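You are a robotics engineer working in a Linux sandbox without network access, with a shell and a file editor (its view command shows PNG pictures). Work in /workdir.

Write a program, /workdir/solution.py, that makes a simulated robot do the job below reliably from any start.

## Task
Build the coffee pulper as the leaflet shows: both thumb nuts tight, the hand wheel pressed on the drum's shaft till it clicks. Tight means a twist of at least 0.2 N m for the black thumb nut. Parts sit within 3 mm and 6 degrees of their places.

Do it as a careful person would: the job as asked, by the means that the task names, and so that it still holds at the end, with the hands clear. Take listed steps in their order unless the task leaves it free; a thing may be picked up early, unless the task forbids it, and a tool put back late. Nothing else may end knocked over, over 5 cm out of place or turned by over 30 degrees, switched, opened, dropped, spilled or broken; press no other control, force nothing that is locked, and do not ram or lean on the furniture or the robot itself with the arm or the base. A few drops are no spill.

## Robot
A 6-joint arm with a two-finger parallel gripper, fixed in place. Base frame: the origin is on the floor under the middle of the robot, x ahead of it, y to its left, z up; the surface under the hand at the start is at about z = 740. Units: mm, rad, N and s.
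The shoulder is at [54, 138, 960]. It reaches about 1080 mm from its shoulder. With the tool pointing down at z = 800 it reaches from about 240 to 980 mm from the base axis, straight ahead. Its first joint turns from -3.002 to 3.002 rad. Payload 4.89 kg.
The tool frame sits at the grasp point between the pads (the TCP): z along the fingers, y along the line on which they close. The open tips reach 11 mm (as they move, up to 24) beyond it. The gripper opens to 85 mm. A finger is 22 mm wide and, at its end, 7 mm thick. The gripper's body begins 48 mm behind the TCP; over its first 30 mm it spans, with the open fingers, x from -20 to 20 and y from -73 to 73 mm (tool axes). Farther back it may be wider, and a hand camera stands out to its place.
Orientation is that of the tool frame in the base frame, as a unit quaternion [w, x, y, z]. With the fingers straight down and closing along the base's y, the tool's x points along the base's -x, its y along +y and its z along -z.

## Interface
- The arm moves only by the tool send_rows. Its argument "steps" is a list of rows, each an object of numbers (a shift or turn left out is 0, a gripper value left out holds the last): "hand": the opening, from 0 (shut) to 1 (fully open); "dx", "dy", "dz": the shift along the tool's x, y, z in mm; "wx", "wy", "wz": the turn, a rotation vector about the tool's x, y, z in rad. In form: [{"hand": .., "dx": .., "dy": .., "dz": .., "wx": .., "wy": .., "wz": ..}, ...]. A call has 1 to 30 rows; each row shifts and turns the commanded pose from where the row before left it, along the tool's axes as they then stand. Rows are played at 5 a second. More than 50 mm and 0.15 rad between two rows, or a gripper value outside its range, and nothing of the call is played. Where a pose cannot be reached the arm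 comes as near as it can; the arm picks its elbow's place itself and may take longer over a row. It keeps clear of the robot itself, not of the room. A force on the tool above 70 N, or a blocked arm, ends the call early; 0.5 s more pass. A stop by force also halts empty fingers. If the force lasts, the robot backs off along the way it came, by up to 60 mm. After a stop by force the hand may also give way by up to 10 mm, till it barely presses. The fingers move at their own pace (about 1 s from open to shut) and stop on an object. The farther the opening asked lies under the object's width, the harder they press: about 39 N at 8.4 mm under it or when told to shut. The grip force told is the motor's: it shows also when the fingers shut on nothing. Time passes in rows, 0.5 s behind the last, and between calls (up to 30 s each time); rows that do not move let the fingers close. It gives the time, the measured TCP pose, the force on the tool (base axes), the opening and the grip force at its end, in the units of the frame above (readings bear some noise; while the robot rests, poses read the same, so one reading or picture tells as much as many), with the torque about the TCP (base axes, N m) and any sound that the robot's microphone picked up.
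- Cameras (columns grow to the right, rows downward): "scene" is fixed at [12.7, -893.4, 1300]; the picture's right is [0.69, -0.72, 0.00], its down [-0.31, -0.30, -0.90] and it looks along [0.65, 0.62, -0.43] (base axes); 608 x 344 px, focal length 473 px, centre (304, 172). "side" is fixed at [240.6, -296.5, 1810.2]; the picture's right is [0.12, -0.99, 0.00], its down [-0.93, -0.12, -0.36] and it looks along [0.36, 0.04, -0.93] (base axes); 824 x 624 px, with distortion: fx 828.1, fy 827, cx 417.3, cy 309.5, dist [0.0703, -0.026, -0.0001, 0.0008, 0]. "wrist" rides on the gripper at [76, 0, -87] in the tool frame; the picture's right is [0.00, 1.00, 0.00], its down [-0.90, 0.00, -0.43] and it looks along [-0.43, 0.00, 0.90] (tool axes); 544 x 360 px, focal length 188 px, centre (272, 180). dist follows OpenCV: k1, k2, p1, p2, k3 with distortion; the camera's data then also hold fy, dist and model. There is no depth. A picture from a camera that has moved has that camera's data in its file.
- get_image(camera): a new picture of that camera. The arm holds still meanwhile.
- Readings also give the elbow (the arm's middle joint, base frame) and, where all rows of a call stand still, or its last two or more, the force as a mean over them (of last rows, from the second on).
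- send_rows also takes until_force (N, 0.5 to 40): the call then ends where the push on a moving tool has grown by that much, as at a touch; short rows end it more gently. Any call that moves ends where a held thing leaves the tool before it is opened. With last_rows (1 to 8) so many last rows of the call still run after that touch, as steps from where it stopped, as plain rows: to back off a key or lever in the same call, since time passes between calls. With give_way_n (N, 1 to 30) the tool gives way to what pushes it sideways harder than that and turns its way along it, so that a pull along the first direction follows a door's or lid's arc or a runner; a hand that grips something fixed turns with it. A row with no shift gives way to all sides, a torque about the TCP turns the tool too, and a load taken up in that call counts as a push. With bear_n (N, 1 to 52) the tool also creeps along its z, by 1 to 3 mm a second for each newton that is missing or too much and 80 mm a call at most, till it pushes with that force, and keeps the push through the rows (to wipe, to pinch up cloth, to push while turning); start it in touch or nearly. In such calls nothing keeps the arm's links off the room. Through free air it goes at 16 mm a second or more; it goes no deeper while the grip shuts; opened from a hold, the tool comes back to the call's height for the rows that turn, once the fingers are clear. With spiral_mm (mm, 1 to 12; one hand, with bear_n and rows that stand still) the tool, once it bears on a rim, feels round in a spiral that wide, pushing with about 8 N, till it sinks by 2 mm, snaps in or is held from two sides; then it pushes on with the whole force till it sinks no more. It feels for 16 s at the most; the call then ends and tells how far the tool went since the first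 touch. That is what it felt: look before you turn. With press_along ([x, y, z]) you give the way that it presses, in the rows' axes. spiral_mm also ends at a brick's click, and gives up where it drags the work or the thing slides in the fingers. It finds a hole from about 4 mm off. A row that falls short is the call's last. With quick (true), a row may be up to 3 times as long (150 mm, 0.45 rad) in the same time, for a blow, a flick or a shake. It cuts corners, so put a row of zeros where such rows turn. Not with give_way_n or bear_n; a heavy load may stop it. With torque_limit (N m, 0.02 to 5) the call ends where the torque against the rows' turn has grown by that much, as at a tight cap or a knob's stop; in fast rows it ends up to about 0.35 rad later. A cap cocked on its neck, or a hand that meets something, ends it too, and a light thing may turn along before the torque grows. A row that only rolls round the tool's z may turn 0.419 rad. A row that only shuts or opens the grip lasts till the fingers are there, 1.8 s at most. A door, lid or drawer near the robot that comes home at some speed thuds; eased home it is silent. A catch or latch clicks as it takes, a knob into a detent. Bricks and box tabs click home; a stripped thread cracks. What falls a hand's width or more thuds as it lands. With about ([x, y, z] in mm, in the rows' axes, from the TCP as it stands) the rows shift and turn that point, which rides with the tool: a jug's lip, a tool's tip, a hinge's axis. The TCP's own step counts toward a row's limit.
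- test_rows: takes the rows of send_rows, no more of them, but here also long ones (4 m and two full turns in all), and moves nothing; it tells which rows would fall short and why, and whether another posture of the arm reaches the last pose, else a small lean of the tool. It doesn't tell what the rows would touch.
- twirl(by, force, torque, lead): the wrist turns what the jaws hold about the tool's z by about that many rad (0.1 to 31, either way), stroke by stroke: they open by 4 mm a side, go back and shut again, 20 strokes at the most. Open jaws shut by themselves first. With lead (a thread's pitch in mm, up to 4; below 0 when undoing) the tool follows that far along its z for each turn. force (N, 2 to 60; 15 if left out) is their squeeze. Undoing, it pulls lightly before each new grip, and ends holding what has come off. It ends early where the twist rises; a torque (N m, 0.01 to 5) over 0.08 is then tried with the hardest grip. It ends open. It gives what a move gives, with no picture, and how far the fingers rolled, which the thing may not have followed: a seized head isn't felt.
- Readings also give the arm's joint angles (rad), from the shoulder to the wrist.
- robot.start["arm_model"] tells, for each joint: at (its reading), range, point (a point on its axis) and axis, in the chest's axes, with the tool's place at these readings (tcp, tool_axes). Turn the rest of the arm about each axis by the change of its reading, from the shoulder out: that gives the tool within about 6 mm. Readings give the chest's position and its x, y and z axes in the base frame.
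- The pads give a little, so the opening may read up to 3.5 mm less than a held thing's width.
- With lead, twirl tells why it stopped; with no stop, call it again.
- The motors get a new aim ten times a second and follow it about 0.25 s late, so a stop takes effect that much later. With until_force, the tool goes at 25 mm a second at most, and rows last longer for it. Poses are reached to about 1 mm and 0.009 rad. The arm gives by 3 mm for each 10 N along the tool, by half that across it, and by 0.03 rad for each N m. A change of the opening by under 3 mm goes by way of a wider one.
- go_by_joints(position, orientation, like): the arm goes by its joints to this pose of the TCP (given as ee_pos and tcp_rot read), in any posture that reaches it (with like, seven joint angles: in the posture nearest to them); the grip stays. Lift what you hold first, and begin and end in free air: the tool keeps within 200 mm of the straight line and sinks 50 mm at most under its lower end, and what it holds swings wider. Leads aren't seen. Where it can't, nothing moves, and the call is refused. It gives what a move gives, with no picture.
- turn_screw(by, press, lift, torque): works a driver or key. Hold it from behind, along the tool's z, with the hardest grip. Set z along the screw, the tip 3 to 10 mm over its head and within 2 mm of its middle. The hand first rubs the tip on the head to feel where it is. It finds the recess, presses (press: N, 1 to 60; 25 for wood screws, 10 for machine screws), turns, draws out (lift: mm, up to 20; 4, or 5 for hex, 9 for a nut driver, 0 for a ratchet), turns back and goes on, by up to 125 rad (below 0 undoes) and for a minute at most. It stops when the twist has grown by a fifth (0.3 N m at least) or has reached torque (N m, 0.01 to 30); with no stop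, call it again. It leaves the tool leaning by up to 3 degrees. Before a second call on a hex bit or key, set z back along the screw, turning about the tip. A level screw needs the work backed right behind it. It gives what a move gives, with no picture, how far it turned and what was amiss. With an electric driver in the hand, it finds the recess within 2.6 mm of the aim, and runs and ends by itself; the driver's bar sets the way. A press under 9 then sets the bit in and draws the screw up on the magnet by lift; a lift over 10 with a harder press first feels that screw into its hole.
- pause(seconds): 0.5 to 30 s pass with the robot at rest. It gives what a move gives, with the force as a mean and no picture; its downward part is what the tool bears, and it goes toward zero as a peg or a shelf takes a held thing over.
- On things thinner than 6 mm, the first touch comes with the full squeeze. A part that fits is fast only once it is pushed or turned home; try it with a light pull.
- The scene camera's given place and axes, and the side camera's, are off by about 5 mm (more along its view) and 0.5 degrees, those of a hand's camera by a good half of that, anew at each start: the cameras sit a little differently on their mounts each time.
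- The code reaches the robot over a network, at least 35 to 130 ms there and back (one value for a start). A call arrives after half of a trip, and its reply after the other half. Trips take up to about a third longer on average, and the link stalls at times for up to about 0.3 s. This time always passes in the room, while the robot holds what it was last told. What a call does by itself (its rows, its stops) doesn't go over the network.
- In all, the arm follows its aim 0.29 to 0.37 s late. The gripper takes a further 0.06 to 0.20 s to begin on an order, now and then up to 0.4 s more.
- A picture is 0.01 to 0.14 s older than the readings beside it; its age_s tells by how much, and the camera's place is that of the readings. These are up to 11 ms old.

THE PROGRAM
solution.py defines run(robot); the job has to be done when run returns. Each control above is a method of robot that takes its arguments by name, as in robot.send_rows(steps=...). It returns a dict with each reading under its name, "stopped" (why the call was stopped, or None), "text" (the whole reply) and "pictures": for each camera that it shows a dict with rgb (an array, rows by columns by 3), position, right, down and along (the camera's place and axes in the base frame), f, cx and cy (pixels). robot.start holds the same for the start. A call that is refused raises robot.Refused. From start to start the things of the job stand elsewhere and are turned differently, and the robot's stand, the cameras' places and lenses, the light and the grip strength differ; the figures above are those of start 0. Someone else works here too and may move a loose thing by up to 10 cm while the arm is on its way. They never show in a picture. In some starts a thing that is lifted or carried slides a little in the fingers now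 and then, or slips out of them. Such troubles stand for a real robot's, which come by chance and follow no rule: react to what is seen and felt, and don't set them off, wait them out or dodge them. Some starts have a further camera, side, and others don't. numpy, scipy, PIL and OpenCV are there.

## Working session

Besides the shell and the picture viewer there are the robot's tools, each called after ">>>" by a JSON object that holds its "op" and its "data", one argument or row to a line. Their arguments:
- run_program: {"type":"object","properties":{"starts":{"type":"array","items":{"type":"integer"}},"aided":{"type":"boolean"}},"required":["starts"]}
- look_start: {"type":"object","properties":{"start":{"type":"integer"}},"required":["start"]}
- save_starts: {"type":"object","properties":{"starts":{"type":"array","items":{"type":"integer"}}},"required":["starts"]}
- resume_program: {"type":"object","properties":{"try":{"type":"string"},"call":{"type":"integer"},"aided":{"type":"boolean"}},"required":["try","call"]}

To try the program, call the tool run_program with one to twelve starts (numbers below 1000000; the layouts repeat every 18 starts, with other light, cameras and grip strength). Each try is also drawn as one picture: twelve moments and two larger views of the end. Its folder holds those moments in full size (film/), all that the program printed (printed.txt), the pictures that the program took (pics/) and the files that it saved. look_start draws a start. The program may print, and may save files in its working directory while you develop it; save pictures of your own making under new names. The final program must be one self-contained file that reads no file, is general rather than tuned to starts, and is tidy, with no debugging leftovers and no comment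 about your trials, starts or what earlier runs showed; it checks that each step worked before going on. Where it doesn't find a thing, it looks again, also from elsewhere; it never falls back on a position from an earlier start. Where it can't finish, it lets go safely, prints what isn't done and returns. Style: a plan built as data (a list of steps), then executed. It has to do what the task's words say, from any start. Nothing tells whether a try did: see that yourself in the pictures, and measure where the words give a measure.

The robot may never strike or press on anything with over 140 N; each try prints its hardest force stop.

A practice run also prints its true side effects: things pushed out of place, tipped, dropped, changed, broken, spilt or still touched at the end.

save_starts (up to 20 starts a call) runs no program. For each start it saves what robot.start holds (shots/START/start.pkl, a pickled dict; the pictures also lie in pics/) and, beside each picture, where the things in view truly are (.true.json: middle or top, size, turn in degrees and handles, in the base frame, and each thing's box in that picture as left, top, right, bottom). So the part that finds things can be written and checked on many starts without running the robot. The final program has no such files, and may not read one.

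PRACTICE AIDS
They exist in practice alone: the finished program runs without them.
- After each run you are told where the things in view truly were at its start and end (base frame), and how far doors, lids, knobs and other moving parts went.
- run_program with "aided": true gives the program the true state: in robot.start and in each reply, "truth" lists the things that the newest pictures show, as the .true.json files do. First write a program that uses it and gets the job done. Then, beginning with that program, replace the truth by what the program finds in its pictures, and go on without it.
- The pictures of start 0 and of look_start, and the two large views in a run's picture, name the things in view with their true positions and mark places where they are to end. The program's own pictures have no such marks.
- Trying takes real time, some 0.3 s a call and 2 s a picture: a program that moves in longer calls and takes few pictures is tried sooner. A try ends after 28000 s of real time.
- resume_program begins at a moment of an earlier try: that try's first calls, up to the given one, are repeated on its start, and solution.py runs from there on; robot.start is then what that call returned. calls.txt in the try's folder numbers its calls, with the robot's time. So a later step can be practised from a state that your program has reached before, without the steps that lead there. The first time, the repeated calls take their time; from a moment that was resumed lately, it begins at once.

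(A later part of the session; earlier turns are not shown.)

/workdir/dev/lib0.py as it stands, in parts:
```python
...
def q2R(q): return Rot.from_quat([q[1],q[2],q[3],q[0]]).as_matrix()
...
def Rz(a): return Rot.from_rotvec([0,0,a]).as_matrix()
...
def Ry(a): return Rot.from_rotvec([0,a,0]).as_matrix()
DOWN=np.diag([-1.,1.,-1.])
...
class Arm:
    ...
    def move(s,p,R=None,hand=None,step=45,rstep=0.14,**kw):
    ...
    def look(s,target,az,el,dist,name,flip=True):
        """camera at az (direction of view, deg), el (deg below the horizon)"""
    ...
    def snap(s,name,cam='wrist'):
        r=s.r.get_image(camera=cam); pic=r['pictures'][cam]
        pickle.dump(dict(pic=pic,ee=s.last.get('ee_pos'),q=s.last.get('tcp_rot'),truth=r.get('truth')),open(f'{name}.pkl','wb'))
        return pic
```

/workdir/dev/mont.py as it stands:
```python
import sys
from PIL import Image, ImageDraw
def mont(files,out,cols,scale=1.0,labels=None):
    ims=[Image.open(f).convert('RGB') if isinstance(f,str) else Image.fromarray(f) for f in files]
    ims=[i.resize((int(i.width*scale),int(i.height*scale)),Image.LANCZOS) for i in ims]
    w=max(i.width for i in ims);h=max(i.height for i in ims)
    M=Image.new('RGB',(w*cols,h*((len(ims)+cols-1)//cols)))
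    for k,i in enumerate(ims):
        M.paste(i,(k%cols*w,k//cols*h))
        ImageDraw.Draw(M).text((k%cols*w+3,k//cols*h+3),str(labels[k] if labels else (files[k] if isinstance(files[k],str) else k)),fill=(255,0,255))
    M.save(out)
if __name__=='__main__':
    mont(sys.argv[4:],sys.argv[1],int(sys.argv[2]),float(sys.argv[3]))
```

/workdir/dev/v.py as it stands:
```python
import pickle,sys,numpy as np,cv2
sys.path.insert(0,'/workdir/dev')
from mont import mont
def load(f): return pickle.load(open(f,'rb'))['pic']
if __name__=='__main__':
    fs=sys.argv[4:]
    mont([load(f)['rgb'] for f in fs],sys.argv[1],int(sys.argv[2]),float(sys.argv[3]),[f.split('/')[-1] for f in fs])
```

View /workdir/dev/m.png

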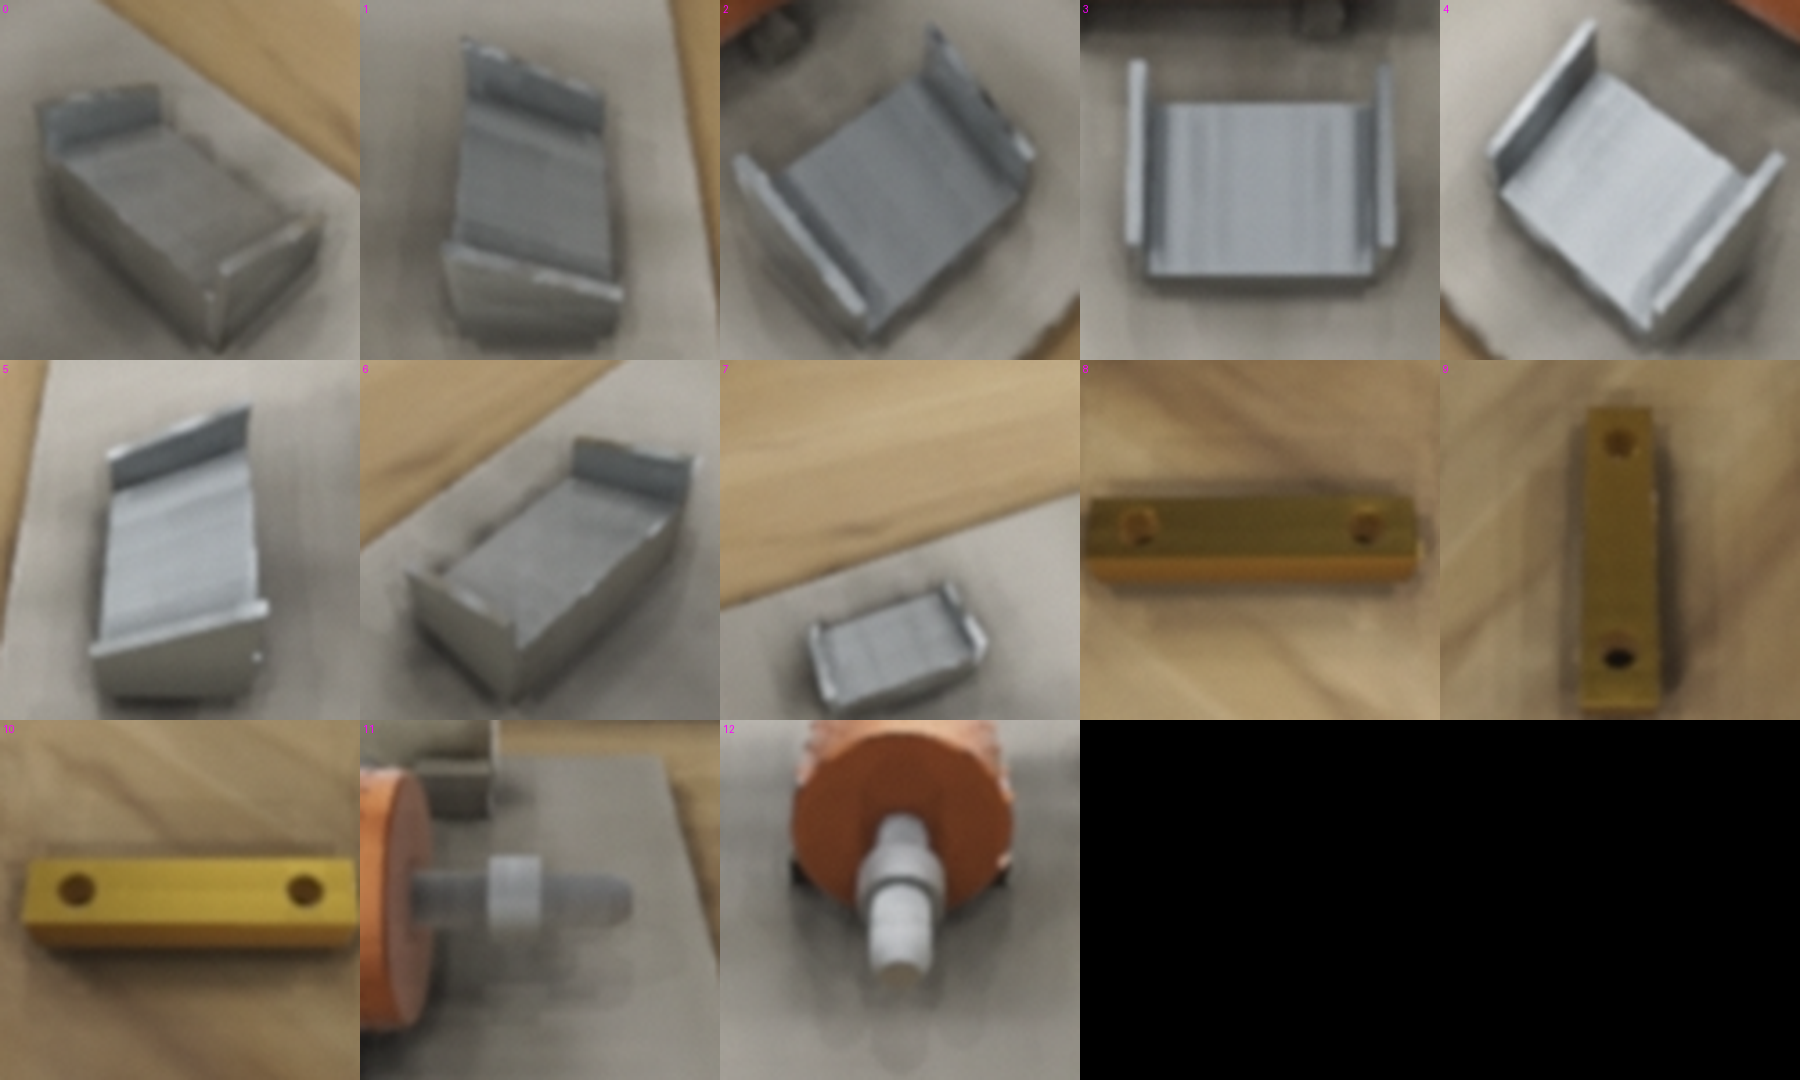

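View /workdir/dev/m2.png

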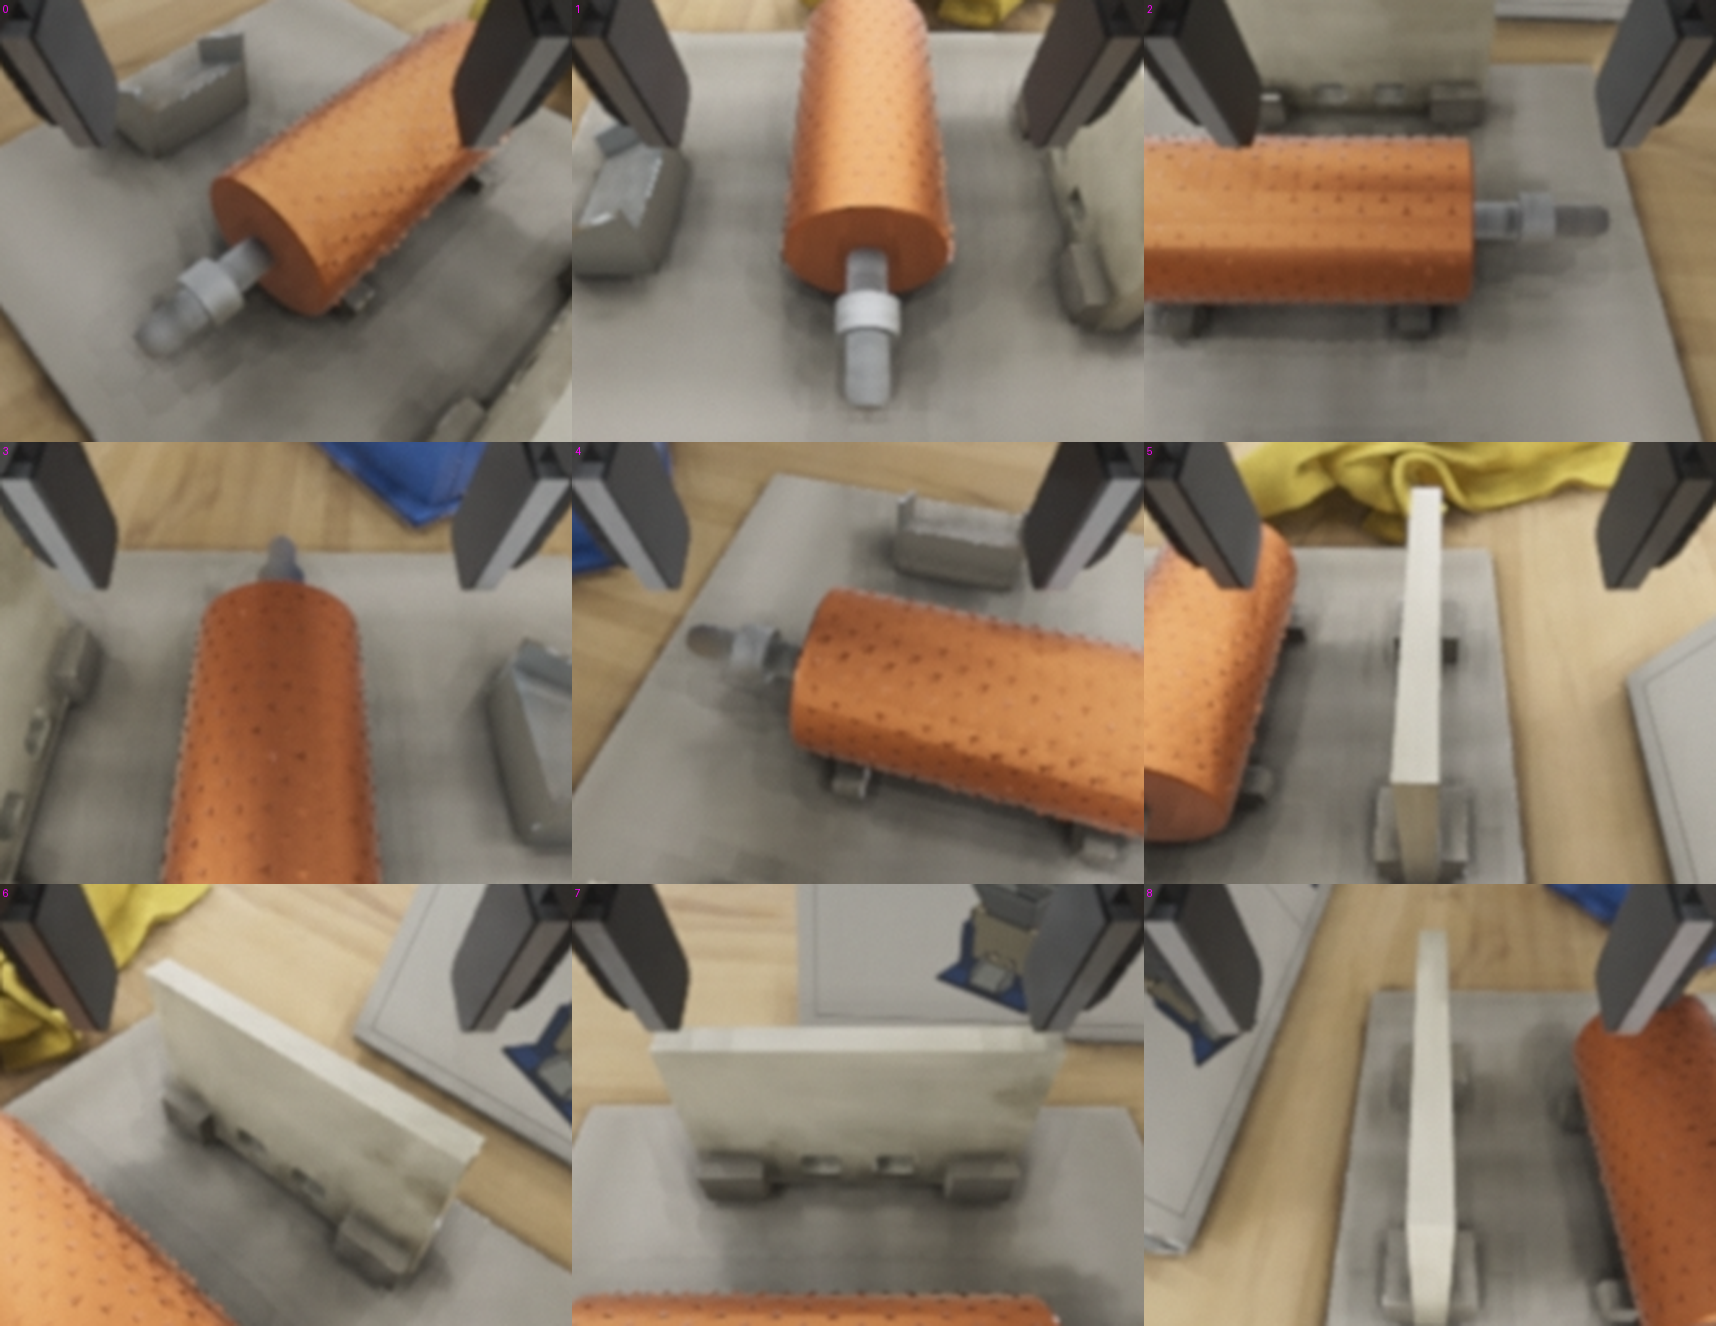

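```bash
cd /workdir; python3 - <<'E'
import sys; sys.path.insert(0,'dev')
from v import *
R='runs/003_start0/'
ims=[np.ascontiguousarray(load(R+f'{k}.pkl')['rgb'][::-1,::-1][100:270,172:372]) for k in ['hopper0','hopper1','hopper2','hopper4','hopper5','hopper6','wheel0','wheel1','wheel2','wheel4','nut1','nuttop0']]
mont(ims,'dev/m2.png',4,2.3)
E
```

```text
(no output)
```

View /workdir/dev/m2.png

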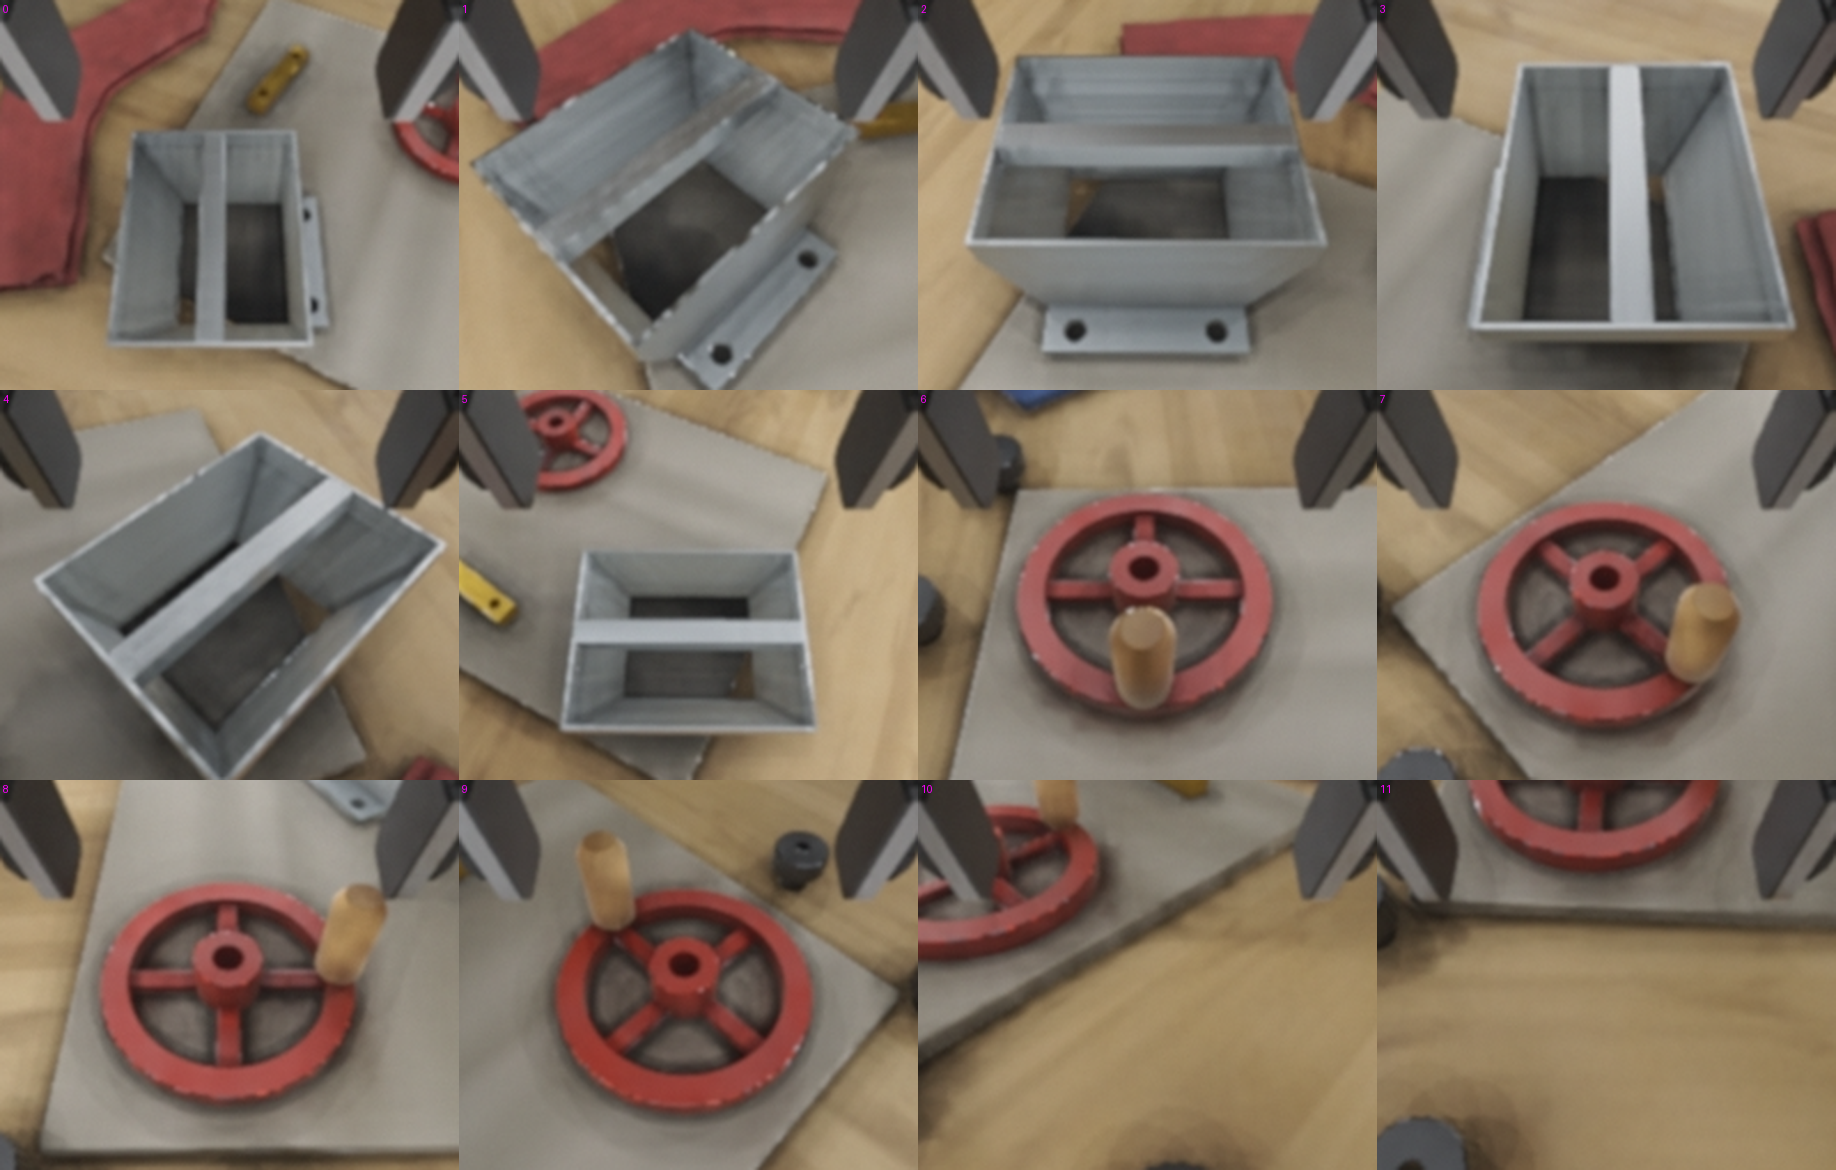

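```bash
cd /workdir
cat > dev/tri.py <<'E'
import sys; sys.path.insert(0,'/workdir/dev')
from v import *
from lib0 import Rz
def tri(obs,c,yaw):
    A=np.zeros((3,3));b=np.zeros(3);L=[]
    for pic,u,v in obs:
        d=pic['right']*(u-pic['cx'])/pic['f']+pic['down']*(v-pic['cy'])/pic['f']+pic['along'];d/=np.linalg.norm(d)
        M=np.eye(3)-np.outer(d,d);A+=M;b+=M@pic['position'];L.append((M,pic['position']))
    X=np.linalg.solve(A,b)
    return np.round(Rz(-np.radians(yaw))@(X-c),1),round(max(np.linalg.norm(M@(X-p)) for M,p in L),1)
E
python3 - <<'E'
import sys; sys.path.insert(0,'dev')
from tri import *
P=[load(f'runs/002_start0/frame{k}.pkl') for k in range(7)]
def o(x,y):
    k=int(x//607)+3*int(y//552); u=(x%607)/2.3+140; v=(y%552)/2.3+80
    return P[k],544-u,360-v
pts={'stud+':[(425,375),(826,660),(450,1243)],'stud-':[(380,108),(785,922),(163,1245)],'pin+':[(290,391),(912,680),(458,1337)],'pin-':[(293,136),(918,933),(155,1338)],
'hp+':[(465,256),(766,692),(364,1192)],'hp-':[(435,145),(738,800),(246,1192)],'base+f':[(163,470),(1003,750),(470,1533)],'base-f':[(203,205),(1048,1013),(146,1535)],
'bw+ front':[(452,362),(795,668),(423,1225)],'bw+ back':[(491,356),(777,666),(422,1211)],'bw- front':[(405,122),(757,903),(188,1226)],
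'sw+ fo':[(222,417),(958,686),(478,1399)],'sw- fo':[(248,137),(986,960),(136,1398)],'sw+ bo':[(481,413),(1322,378)],'sw- bo':[(733,960),(1712,378)],
'notch+ f o':[(335,420),(887,686)],'notch+ b o':[(369,420),(860,686)],'notch- f i':[(321,153),(880,922)],'notch- b i':[(344,153),(838,922)],'pocket+':[(178,365),(1012,812),(373,1530)],'pocket-':[(192,258),(1031,905),(245,1530)]}
for k,v in pts.items(): print(k,*tri([o(*p) for p in v],np.array([569,-200,740]),36))
E
```

```text
stud+ [ 66.7  41.9 100.8] 1.1
stud- [-67.5  40.8 101.7] 0.8
pin+ [67.1 -2.4 86.4] 1.4
pin- [-66.4  -3.1  85.6] 1.6
hp+ [ 27.4  60.7 114.7] 2.1
hp- [-28.2  59.8 115.5] 2.2
base+f [ 83.5 -67.3   5.6] 0.5
base-f [-82.5 -68.8   4.1] 0.7
bw+ front [59.4 55.2 99.4] 3.8
bw+ back [ 59.3  65.5 101.1] 1.2
bw- front [-59.1  53.  100.3] 1.6
sw+ fo [ 73.5 -27.9  76.4] 1.0
sw- fo [-73.3 -28.3  77.4] 1.3
sw+ bo [72.9 62.6 82.8] 2.0
sw- bo [-73.9  62.4  82.5] 1.5
notch+ f o [74.8 12.7 74.9] 0.0
notch+ b o [74.8 26.7 74.7] 1.5
notch- f i [-60.   11.4  77.6] 0.3
notch- b i [-60.1  25.7  77.9] 2.1
pocket+ [ 32.8 -66.9   6.6] 1.1
pocket- [-31.4 -67.3  14.1] 1.0
```

```bash
cd /workdir; mkdir -p src; cat > src/a_geom.py <<'E'
import itertools
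import math
from dataclasses import dataclass, field

import cv2
import numpy as np
from scipy.spatial import ConvexHull
from scipy.spatial.transform import Rotation

# ---------------------------------------------------------------- poses (4 x 4, mm)

X, Y, Z = np.eye(3)
TABLE_Z = 740.0
BOARD_Z = 749.0


def unit(v):
    v = np.asarray(v, float)
    return v / np.maximum(np.linalg.norm(v, axis=-1, keepdims=True), 1e-12)


def pose(at=(0, 0, 0), axes=None):
    T = np.eye(4)
    T[:3, 3] = at
    if axes is not None:
        T[:3, :3] = axes
    return T


def shift(x=0.0, y=0.0, z=0.0):
    return pose((x, y, z))


def spin(vector, about=(0, 0, 0)):
    """The turn by a rotation vector about a point."""
    R = cv2.Rodrigues(np.asarray(vector, float))[0]
    return pose(about - R @ np.asarray(about, float), R)


def turn(axis, degrees):
    return spin(np.asarray(axis, float) * math.radians(degrees))


def inv(T):
    return pose(-T[:3, :3].T @ T[:3, 3], T[:3, :3].T)


def apply(T, points):
    return np.asarray(points, float) @ T[:3, :3].T + T[:3, 3]


def rotvec(T):
    return Rotation.from_matrix(T[:3, :3]).as_rotvec()


def degrees_between(a, b):
    return math.degrees(math.acos(np.clip(unit(a) @ unit(b), -1, 1)))


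def gap(A, B):
    """Distance (mm) and angle (degrees) between two poses."""
    return np.linalg.norm(A[:3, 3] - B[:3, 3]), math.degrees(np.linalg.norm(rotvec(inv(A) @ B)))


def heading(v):
    return math.degrees(math.atan2(v[1], v[0]))


def across(axis):
    """Two unit vectors square to the axis and to each other."""
    u = unit(np.cross(axis, X if abs(axis[0]) < 0.9 else Y))
    return u, np.cross(axis, u)


def circle(centre, axis, radius, count):
    u, v = across(axis)
    a = (np.arange(count)[:, None] + 0.5) * 2 * np.pi / count
    return centre + radius * (np.cos(a) * u + np.sin(a) * v), np.cos(a) * v - np.sin(a) * u


# ---------------------------------------------------------------- shapes

class Piece:
    """A convex body. A round one also has its axis: (end, other end, radius)."""

    def __init__(self, corners, axis=None):
        self.corners = np.asarray(corners, float)
        self.planes = np.unique(ConvexHull(self.corners).equations.round(5) + 0.0, axis=0)
        self.axis = axis

    def edges(self, step):
        """Points and directions along each edge."""
        if self.axis:
            a, b, radius = self.axis
            return [circle(end, unit(b - a), radius, max(10, int(6.3 * radius / step))) for end in (a, b)]
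        on = np.abs(self.corners @ self.planes[:, :3].T + self.planes[:, 3]) < 0.01
        lines = []
        for i, j in itertools.combinations(range(len(on)), 2):
            if (on[i] & on[j]).sum() >= 2:
                a, b = self.corners[[i, j]]
                count = int(np.linalg.norm(b - a) / step)
                if count:
                    share = (np.arange(count)[:, None] + 0.5) / count
                    lines.append((a + share * (b - a), np.tile(unit(b - a), (count, 1))))
        return lines


def box(xs, ys, zs):
    return Piece(list(itertools.product(xs, ys, zs)))


def rod(a, b, radius):
    a, b = np.array(a, float), np.array(b, float)
    return Piece(np.vstack([circle(end, unit(b - a), radius, 16)[0] for end in (a, b)]), (a, b, radius))


def post(x, y, zs, radius):
    return rod((x, y, zs[0]), (x, y, zs[1]), radius)


class Shape:
    """A union of convex pieces, with points along the edges that a picture can show.

    Plain pieces hide and collide, but have no edges; rings (centre, axis, radius) are the rims of holes.
    """

    def __init__(self, pieces, plain=(), rings=(), step=3.0):
        self.pieces = [*pieces, *plain]
        self.step = step
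        self.planes = np.vstack([p.planes for p in self.pieces])
        self.first = np.cumsum([0] + [len(p.planes) for p in self.pieces[:-1]])
        self.corners = np.vstack([p.corners for p in self.pieces])
        self.low, self.high = self.corners.min(0), self.corners.max(0)
        self.middle = (self.low + self.high) / 2
        self.radius = np.linalg.norm(self.corners - self.middle, axis=1).max()
        self.rods = [p.axis for p in pieces if p.axis]
        lines = [np.zeros((0, 6))]
        for piece in pieces:
            for points, along in piece.edges(step):
                real = self.depth(points) > -0.3 if piece.axis else self.is_crease(points, along)
                lines.append(np.hstack([points, along])[real])
        for centre, axis, radius in rings:
            lines.append(np.hstack(circle(np.array(centre, float), axis, radius, max(10, int(6.3 * radius / step)))))
        self.points, self.along = np.hsplit(np.vstack(lines), 2)

    def depth(self, points):
        """How far each point lies outside the shape (at least); negative inside."""
        return np.maximum.reduceat(points @ self.planes[:, :3].T + self.planes[:, 3], self.first, axis=1).min(1)

    def is_crease(self, points, along):
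        probes = points[:, None] + circle(np.zeros(3), along[0], 0.3, 24)[0]
        inside = (self.depth(probes.reshape(-1, 3)) < 0).reshape(len(points), 24).sum(1)
        return (inside % 12) != 0

    def hides(self, points, eye):
        """Whether the shape lies between each point and the eye (one place, or one for each point)."""
        start = points @ self.planes[:, :3].T + self.planes[:, 3] + 0.05
        rate = (eye - points) @ self.planes[:, :3].T
        cross = -start / np.where(np.abs(rate) < 1e-9, 1e-9, rate)
        enter = np.maximum.reduceat(np.where(rate < -1e-9, cross, 0), self.first, axis=1)
        leave = np.minimum.reduceat(np.where(rate < -1e-9, 1, cross), self.first, axis=1)
        return (np.minimum(leave, 1) > np.maximum(enter, 0) + 1e-4).any(1)

    def outline(self, eye):
        """Points and directions of the edges and the round sides that are seen from the eye."""
        points, along = [self.points], [self.along]
        for a, b, radius in self.rods:
            axis = unit(b - a)
            out = eye - a - axis * (axis @ (eye - a))
            far = np.linalg.norm(out)
            if far > 1.5 * radius:
                count = max(1, int(np.linalg.norm(b - a) / self.step))
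                line = a + (np.arange(count)[:, None] + 0.5) / count * (b - a)
                side = np.cross(axis, out) * math.sqrt(1 - (radius / far) ** 2)
                points += [line + radius / far * (out * radius / far + s * side) for s in (1, -1)]
                along += [np.tile(axis, (count, 1))] * 2
        points, along = np.vstack(points), np.vstack(along)
        seen = ~self.hides(points, eye)
        return points[seen], along[seen]
E
cat > dev/fit0.py <<'E'
import sys; sys.path.insert(0,'/workdir/dev')
exec(open('/workdir/src/a_geom.py').read())
from v import load, mont
class Pic:
    def __init__(s,d):
        s.rgb=np.asarray(d['rgb']); s.T=pose(d['position'],np.stack([d['right'],d['down'],d['along']],1)); s.T[:3,:3]=Rotation.from_matrix(s.T[:3,:3]).as_matrix()
        s.f=d['f']; s.c=np.array([d['cx'],d['cy']])-0.5
        im=cv2.GaussianBlur(s.rgb.astype(np.float32),(0,0),0.6)
        s.gx=cv2.Scharr(im,-1,1,0)/32; s.gy=cv2.Scharr(im,-1,0,1)/32
        s.mask=np.zeros((360,544),np.uint8)
        cv2.fillPoly(s.mask,[np.array([[0,359],[0,330],[90,260],[150,232],[186,204],[203,204],[210,230],[196,300],[348,300],[334,230],[338,204],[358,204],[394,232],[454,260],[543,330],[543,359]])],1)
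def measure(pic,C,shape,T,R,others=()):
    M=inv(C)@T; eye=inv(M)[:3,3]
    P,A=shape.outline(eye)
    for sh,To in others:
        k=~sh.hides(apply(inv(To)@T,P),apply(inv(To),C[:3,3])); P,A=P[k],A[k]
    Q=apply(M,P); D=A@M[:3,:3].T
    uv=Q[:,:2]/Q[:,2:]*pic.f+pic.c
    t=D[:,:2]-Q[:,:2]/Q[:,2:]*D[:,2:]; fore=np.linalg.norm(t,axis=1); t=unit(t); n=np.stack([-t[:,1],t[:,0]],1)
    k=(Q[:,2]>20)&(uv[:,0]>4)&(uv[:,0]<540)&(uv[:,1]>4)&(uv[:,1]<356)&(fore>0.25)
    k[k]=pic.mask[uv[k,1].astype(int),uv[k,0].astype(int)]==0
    P,A,Q,uv,n=P[k],A[k],Q[k],uv[k],n[k]
    if len(P)==0: return P,A,Q,uv,n,np.zeros(0),np.zeros(0)
    s=np.arange(-2*R-1,2*R+1.01,0.5)
    xy=(uv[:,None]+s[None,:,None]*n[:,None]).astype(np.float32)
    gx=cv2.remap(pic.gx,xy,None,cv2.INTER_CUBIC); gy=cv2.remap(pic.gy,xy,None,cv2.INTER_CUBIC)
    gn=np.linalg.norm(gx*n[:,None,:1]+gy*n[:,None,1:],axis=2); gt=np.linalg.norm(-gx*n[:,None,1:]+gy*n[:,None,:1],axis=2)
    a,b,c=gn[:,:-2],gn[:,1:-1],gn[:,2:]
    pk=(b>=a)&(b>c); off=s[1:-1]+0.25*(a-c)/np.minimum(a-2*b+c,-1e-6)
    st=np.maximum(b-1.5*gt[:,1:-1],0); st=st**2/(st**2+25)*pk
    j=(st*np.exp(-0.5*(off/R)**2)).argmax(1); i=np.arange(len(j))
    return P,A,Q,uv,n,np.where(st[i,j]>0,off[i,j],0),st[i,j]
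def jac(pic,Q,n):
    g=np.concatenate([n,-(n*Q[:,:2]).sum(1,keepdims=True)/Q[:,2:]],1)*pic.f/Q[:,2:]
    return g
def fit(items,E,fitE=True,Rs=(5,4,3,2,2,1.5,1.2,1,1,1),flat=True):
    """items: [shape,T,pics]"""
    for R in Rs:
        N=6*len(items)+6; H=np.eye(N)*1e-6; b=np.zeros(N); st=[]
        for m,(shape,T,pics) in enumerate(items):
            rs=[]
            for pic in pics:
                C=pic.T@E; P,A,Q,uv,n,r,w=measure(pic,C,shape,T,R); g=jac(pic,Q,n); gw=g@C[:3,:3].T
                J=np.zeros((len(P),N)); J[:,6*m:6*m+3]=gw; J[:,6*m+3:6*m+6]=np.cross(P@T[:3,:3].T,gw)
                J[:,-6:-3]=-g; J[:,-3:]=-np.cross(Q,g)
                w=w/(1+(r/(0.4*R))**2); H+=J.T@(J*w[:,None]); b+=J.T@(w*r); rs.append(np.stack([r,w],1))
            rs=np.vstack(rs); st.append((len(rs),round(rs[:,1].mean(),2),round(np.sqrt((rs[:,0]**2*rs[:,1]).sum()/rs[:,1].sum()),2)))
            if flat:
                for q in (3,4): H[6*m+q,6*m+q]+=1e12
        if not fitE: H[-6:,-6:]+=np.eye(6)*1e14
        d=np.linalg.solve(H,b)
        for m,it in enumerate(items):
            it[1]=pose(d[6*m:6*m+3])@spin(d[6*m+3:6*m+6],it[1][:3,3])@it[1]
        E=E@pose(d[-6:-3])@spin(d[-3:])
    for it,s in zip(items,st): print(it[1][:3,3].round(2),round(heading(it[1][:3,0]),2),it[1][:3,2].round(3),s)
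    print('E',E[:3,3].round(2),np.degrees(rotvec(E)).round(3))
    return E
def overlay(pic,E,shape,T,half=(110,90),scale=3,R=1.5):
    P,A,Q,uv,n,r,w=measure(pic,pic.T@E,shape,T,R)
    im=cv2.resize(pic.rgb,None,fx=scale,fy=scale,interpolation=cv2.INTER_CUBIC)
    for p,ww,rr in zip(uv,w,r):
        cv2.circle(im,tuple(((p+0.5)*scale*16-8).astype(int)),14,(0,255,0) if ww>0.3 and abs(rr)<0.7 else (255,0,255),-1,cv2.LINE_AA,4)
    c=((uv.min(0)+uv.max(0))/2).astype(int); c=np.clip(c,half,(544-half[0],360-half[1]))
    return np.ascontiguousarray(im[(c[1]-half[1])*scale:(c[1]+half[1])*scale,(c[0]-half[0])*scale:(c[0]+half[0])*scale][::-1,::-1])
def report(shape,T,pics,E,R=2,minn=6):
    rows={}
    for pic in pics:
        C=pic.T@E; P,A,Q,uv,n,r,w=measure(pic,C,shape,T,R); g=jac(pic,Q,n)@(inv(C)@T)[:3,:3]
        for p,a,gg,rr,ww in zip(P,A,g,r,w):
            k=np.abs(a).argmax()
            if abs(a[k])>0.9999 and ww>0.15: rows.setdefault((k,)+tuple(np.delete(p,k).round(1)),[]).append((*np.delete(gg,k),rr,ww))
    for key,v in sorted(rows.items()):
        v=np.array(v)
        if len(v)<minn: continue
        d=np.zeros(2)
        for it in range(8):
            w=v[:,3]/(1+((v[:,2]-v[:,:2]@d)/0.5)**2); H=v[:,:2].T@(v[:,:2]*w[:,None])+np.eye(2)*0.3; d=np.linalg.solve(H,v[:,:2].T@(w*v[:,2]))
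        sd=np.sqrt(np.diag(np.linalg.inv(H))); nm=np.delete(['x','y','z'],key[0])
        if sd.min()<0.6: print('xyz'[key[0]]+'|',' '.join(f'{nm[i]}={key[1+i]:.1f}'+(f'{d[i]:+.1f}' if sd[i]<0.6 else '?') for i in range(2)),len(v),end=' ;  ')
    print()
E
cat > dev/f1.py <<'E'
exec(open('/workdir/dev/fit0.py').read())
def frame_shape():
    p=[box((-84,84),(-70,70),(0,6)),box((-60,60),(54,66),(6,102)),box((-60,60),(-28,-8),(6,30))]
    for s in (1,-1):
        p+=[box((60*s,74*s),(-28,13),(6,78)),box((60*s,74*s),(27,66),(6,78)),box((60*s,74*s),(13,27),(6,66)),
            post(67*s,42,(78,102),3),post(67*s,-2,(78,87),3),post(28*s,60,(102,116),4),box((29*s,33*s),(-68,-28),(6,12))]
    p+=[box((-29,29),(-68,-64),(6,12))]
    return Shape(p)
F=frame_shape()
pics=[Pic(load(f'/workdir/runs/002_start0/frame{k}.pkl')) for k in range(7)]
it=[[F,shift(569,-200,740)@turn(Z,36),pics]]
E=fit(it,np.eye(4))
report(F,it[0][1],pics,E,R=2.5)
mont([overlay(pics[k],E,F,it[0][1],(105,100)) for k in (0,1,2,4,5,6)],'/workdir/dev/m.png',3)
E
python3 dev/f1.py
```

```text
[ 569.36 -200.26  693.49] 42.87 [ 0. -0.  1.] (7051, np.float64(0.25), np.float64(0.52))
E [-12.15 -27.17  38.76] [-0.471  3.633 -5.363]
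x| y=-70.0-0.7 z=0.0? 110 ;  x| y=-70.0+1.3 z=6.0+1.0 291 ;  x| y=-68.0-0.3 z=6.0? 42 ;  x| y=-68.0-0.7 z=12.0-1.7 147 ;  x| y=-64.0-0.8 z=12.0+3.0 132 ;  x| y=-28.0-0.8 z=30.0+0.9 238 ;  x| y=-28.0-0.4 z=78.0-0.5 52 ;  x| y=-8.0-2.6 z=6.0? 139 ;  x| y=-8.0-2.3 z=30.0+0.9 240 ;  x| y=13.0-1.6 z=78.0+1.0 44 ;  x| y=27.0-1.1 z=66.0? 23 ;  x| y=27.0+0.1 z=78.0+1.1 45 ;  x| y=54.0+1.0 z=6.0? 93 ;  x| y=54.0-0.6 z=102.0+0.1 253 ;  x| y=66.0+0.7 z=6.0? 144 ;  x| y=66.0+0.9 z=78.0-0.7 40 ;  x| y=66.0+1.0 z=102.0-1.1 239 ;  x| y=70.0+1.2 z=0.0? 165 ;  x| y=70.0+1.4 z=6.0? 171 ;  y| x=-84.0+0.5 z=0.0? 45 ;  y| x=-84.0+0.0 z=6.0+0.5 166 ;  y| x=-74.0+0.2 z=6.0? 88 ;  y| x=-74.0-0.7 z=66.0? 18 ;  y| x=-74.0-0.0 z=78.0-0.7 151 ;  y| x=-70.0+1.0 z=87.0? 7 ;  y| x=-64.0-0.8 z=87.0? 7 ;  y| x=-64.0-0.7 z=102.0? 7 ;  y| x=-60.0-1.1 z=6.0? 52 ;  y| x=-60.0-0.2 z=66.0? 19 ;  y| x=-60.0+0.3 z=78.0+0.4 118 ;  y| x=-60.0+0.2 z=102.0-0.7 25 ;  y| x=-33.0+0.7 z=12.0? 65 ;  y| x=-29.0+0.4 z=6.0? 33 ;  y| x=-29.0+0.3 z=12.0? 64 ;  y| x=29.0+0.2 z=6.0? 44 ;  y| x=29.0-0.7 z=12.0? 65 ;  y| x=33.0-1.1 z=12.0? 64 ;  y| x=60.0+0.5 z=6.0? 60 ;  y| x=60.0+0.1 z=66.0? 18 ;  y| x=60.0-0.2 z=78.0+0.0 139 ;  y| x=60.0+0.1 z=102.0+0.6 25 ;  y| x=64.0+0.5 z=102.0? 6 ;  y| x=74.0-0.4 z=6.0? 58 ;  y| x=74.0-0.9 z=66.0? 19 ;  y| x=74.0-0.5 z=78.0-0.4 137 ;  y| x=84.0-0.7 z=0.0? 45 ;  y| x=84.0-0.0 z=6.0+1.3 132 ;  z| x=-74.0-0.5 y=-28.0+0.4 54 ;  z| x=-74.0-0.7 y=13.0? 10 ;  z| x=-74.0-0.8 y=27.0? 12 ;  z| x=-74.0+0.9 y=66.0+1.3 89 ;  z| x=-70.0-0.1 y=41.5? 6 ;  z| x=-67.7? y=44.9-0.3 8 ;  z| x=-64.0+0.6 y=41.7? 8 ;  z| x=-60.0? y=-28.0-0.2 49 ;  z| x=-60.0-0.2 y=13.0+0.1 14 ;  z| x=-60.0-0.2 y=54.0+0.2 69 ;  z| x=-60.0+0.6 y=66.0+0.9 30 ;  z| x=60.0? y=-28.0-0.2 60 ;  z| x=60.0-0.1 y=13.0? 14 ;  z| x=60.0? y=27.0+0.2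 13 ;  z| x=60.0-0.8 y=54.0+0.0 66 ;  z| x=60.0-0.0 y=66.0? 21 ;  z| x=74.0-0.1 y=-28.0+0.0 67 ;  z| x=74.0-1.0 y=13.0? 11 ;  z| x=74.0? y=27.0-0.4 18 ;  z| x=74.0-0.6 y=66.0+0.6 64 ;  
```

View /workdir/dev/m.png

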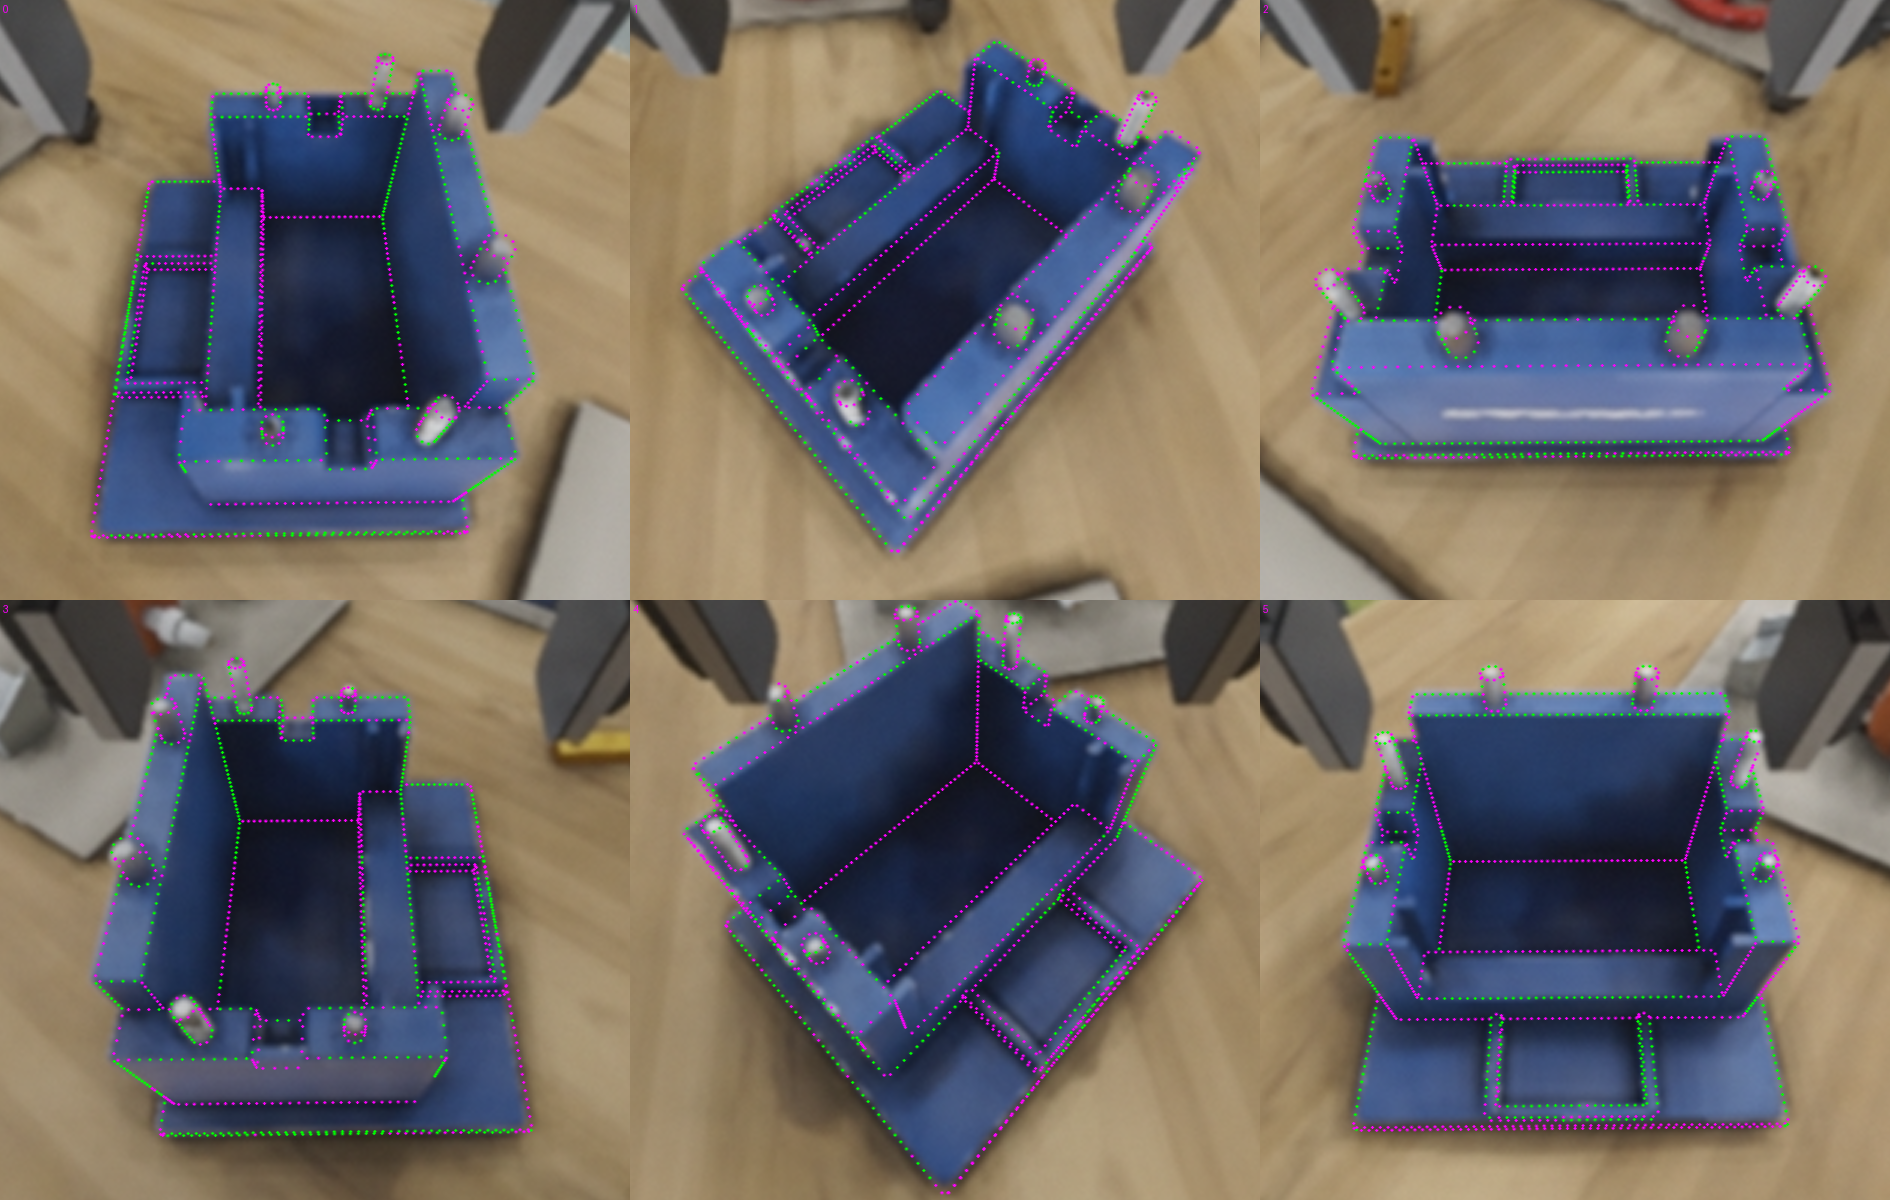

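```bash
cd /workdir; cat dev/lib0.py > solution.py; cat >> solution.py <<'E'
def run(robot):
    a=Arm(robot)
    def pr(n,r): print(n,r['t'],r['ee_pos'],r['tcp_rot'],r['force'],r['grip_width'],r['stopped'])
    for i in range(3):
        pr('move',robot.send_rows(steps=[dict(dy=-40)]*3)); pr('zero',robot.send_rows(steps=[dict(dx=0)]))
    pr('pause',robot.pause(seconds=1))
    for i in range(4): pr('small',robot.send_rows(steps=[dict(dz=0.3)]))
    for i in range(3):
        pr('fast',robot.send_rows(steps=[dict(dz=20*(-1)**i,wz=0.14)]*3)); 
    r=robot.send_rows(steps=[dict(dx=0)]*2);pr('zero',r)
    a.p=np.array(r['ee_pos']);a.R=q2R(r['tcp_rot'])
    F=np.array([569,-200,740.]);RF=Rz(np.radians(36))
    k=0
    for yaw,lst in [(126,[([0,-40,150],0),([0,-30,135],-20),([-50,-40,135],10),([50,-40,135],10),([0,0,260],0),([0,-90,100],15)]),
                    (36,[([-30,-20,140],-15),([30,20,140],0),([60,-10,135],15),([0,60,220],-20)]),
                    (-54,[([0,20,140],-15),([50,0,135],0),([-50,0,135],0),([0,-40,140],15),([60,0,300],0)]),
                    (-144,[([30,-20,140],-15),([-30,20,140],0),([-60,-10,135],15),([0,-80,220],-20)])]:
        a.move([569,-200,930],Rz(np.radians(yaw+45))@DOWN);a.move([569,-200,930],Rz(np.radians(yaw))@DOWN)
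        for p,t in lst:
            a.move(F+RF@p,Rz(np.radians(yaw))@Ry(-np.radians(t))@DOWN); a.snap(f'fr{k}'); k+=1
    a.move([569,-200,930],Rz(np.radians(-72))@DOWN)
    a.move([430,0,930],DOWN)
    a.move([400,-60,800],DOWN)
    for w in [85,70,56,40,26,14,0]:
        a.move(a.p,hand=w/85); pr('w',a.move(a.p)); a.snap(f'g{w}')
    a.snap('gside','side');a.snap('gscene','scene')
    a.move([430,-60,930],DOWN,hand=1)
    for k,(az,el) in enumerate([(0,35),(0,64),(-60,45),(-120,45),(-120,64)]):
        a.look([539,-366,755],az,el,135 if el>50 else 150,f'nut{k}') if k else None
E
```

```text
(no output)
```

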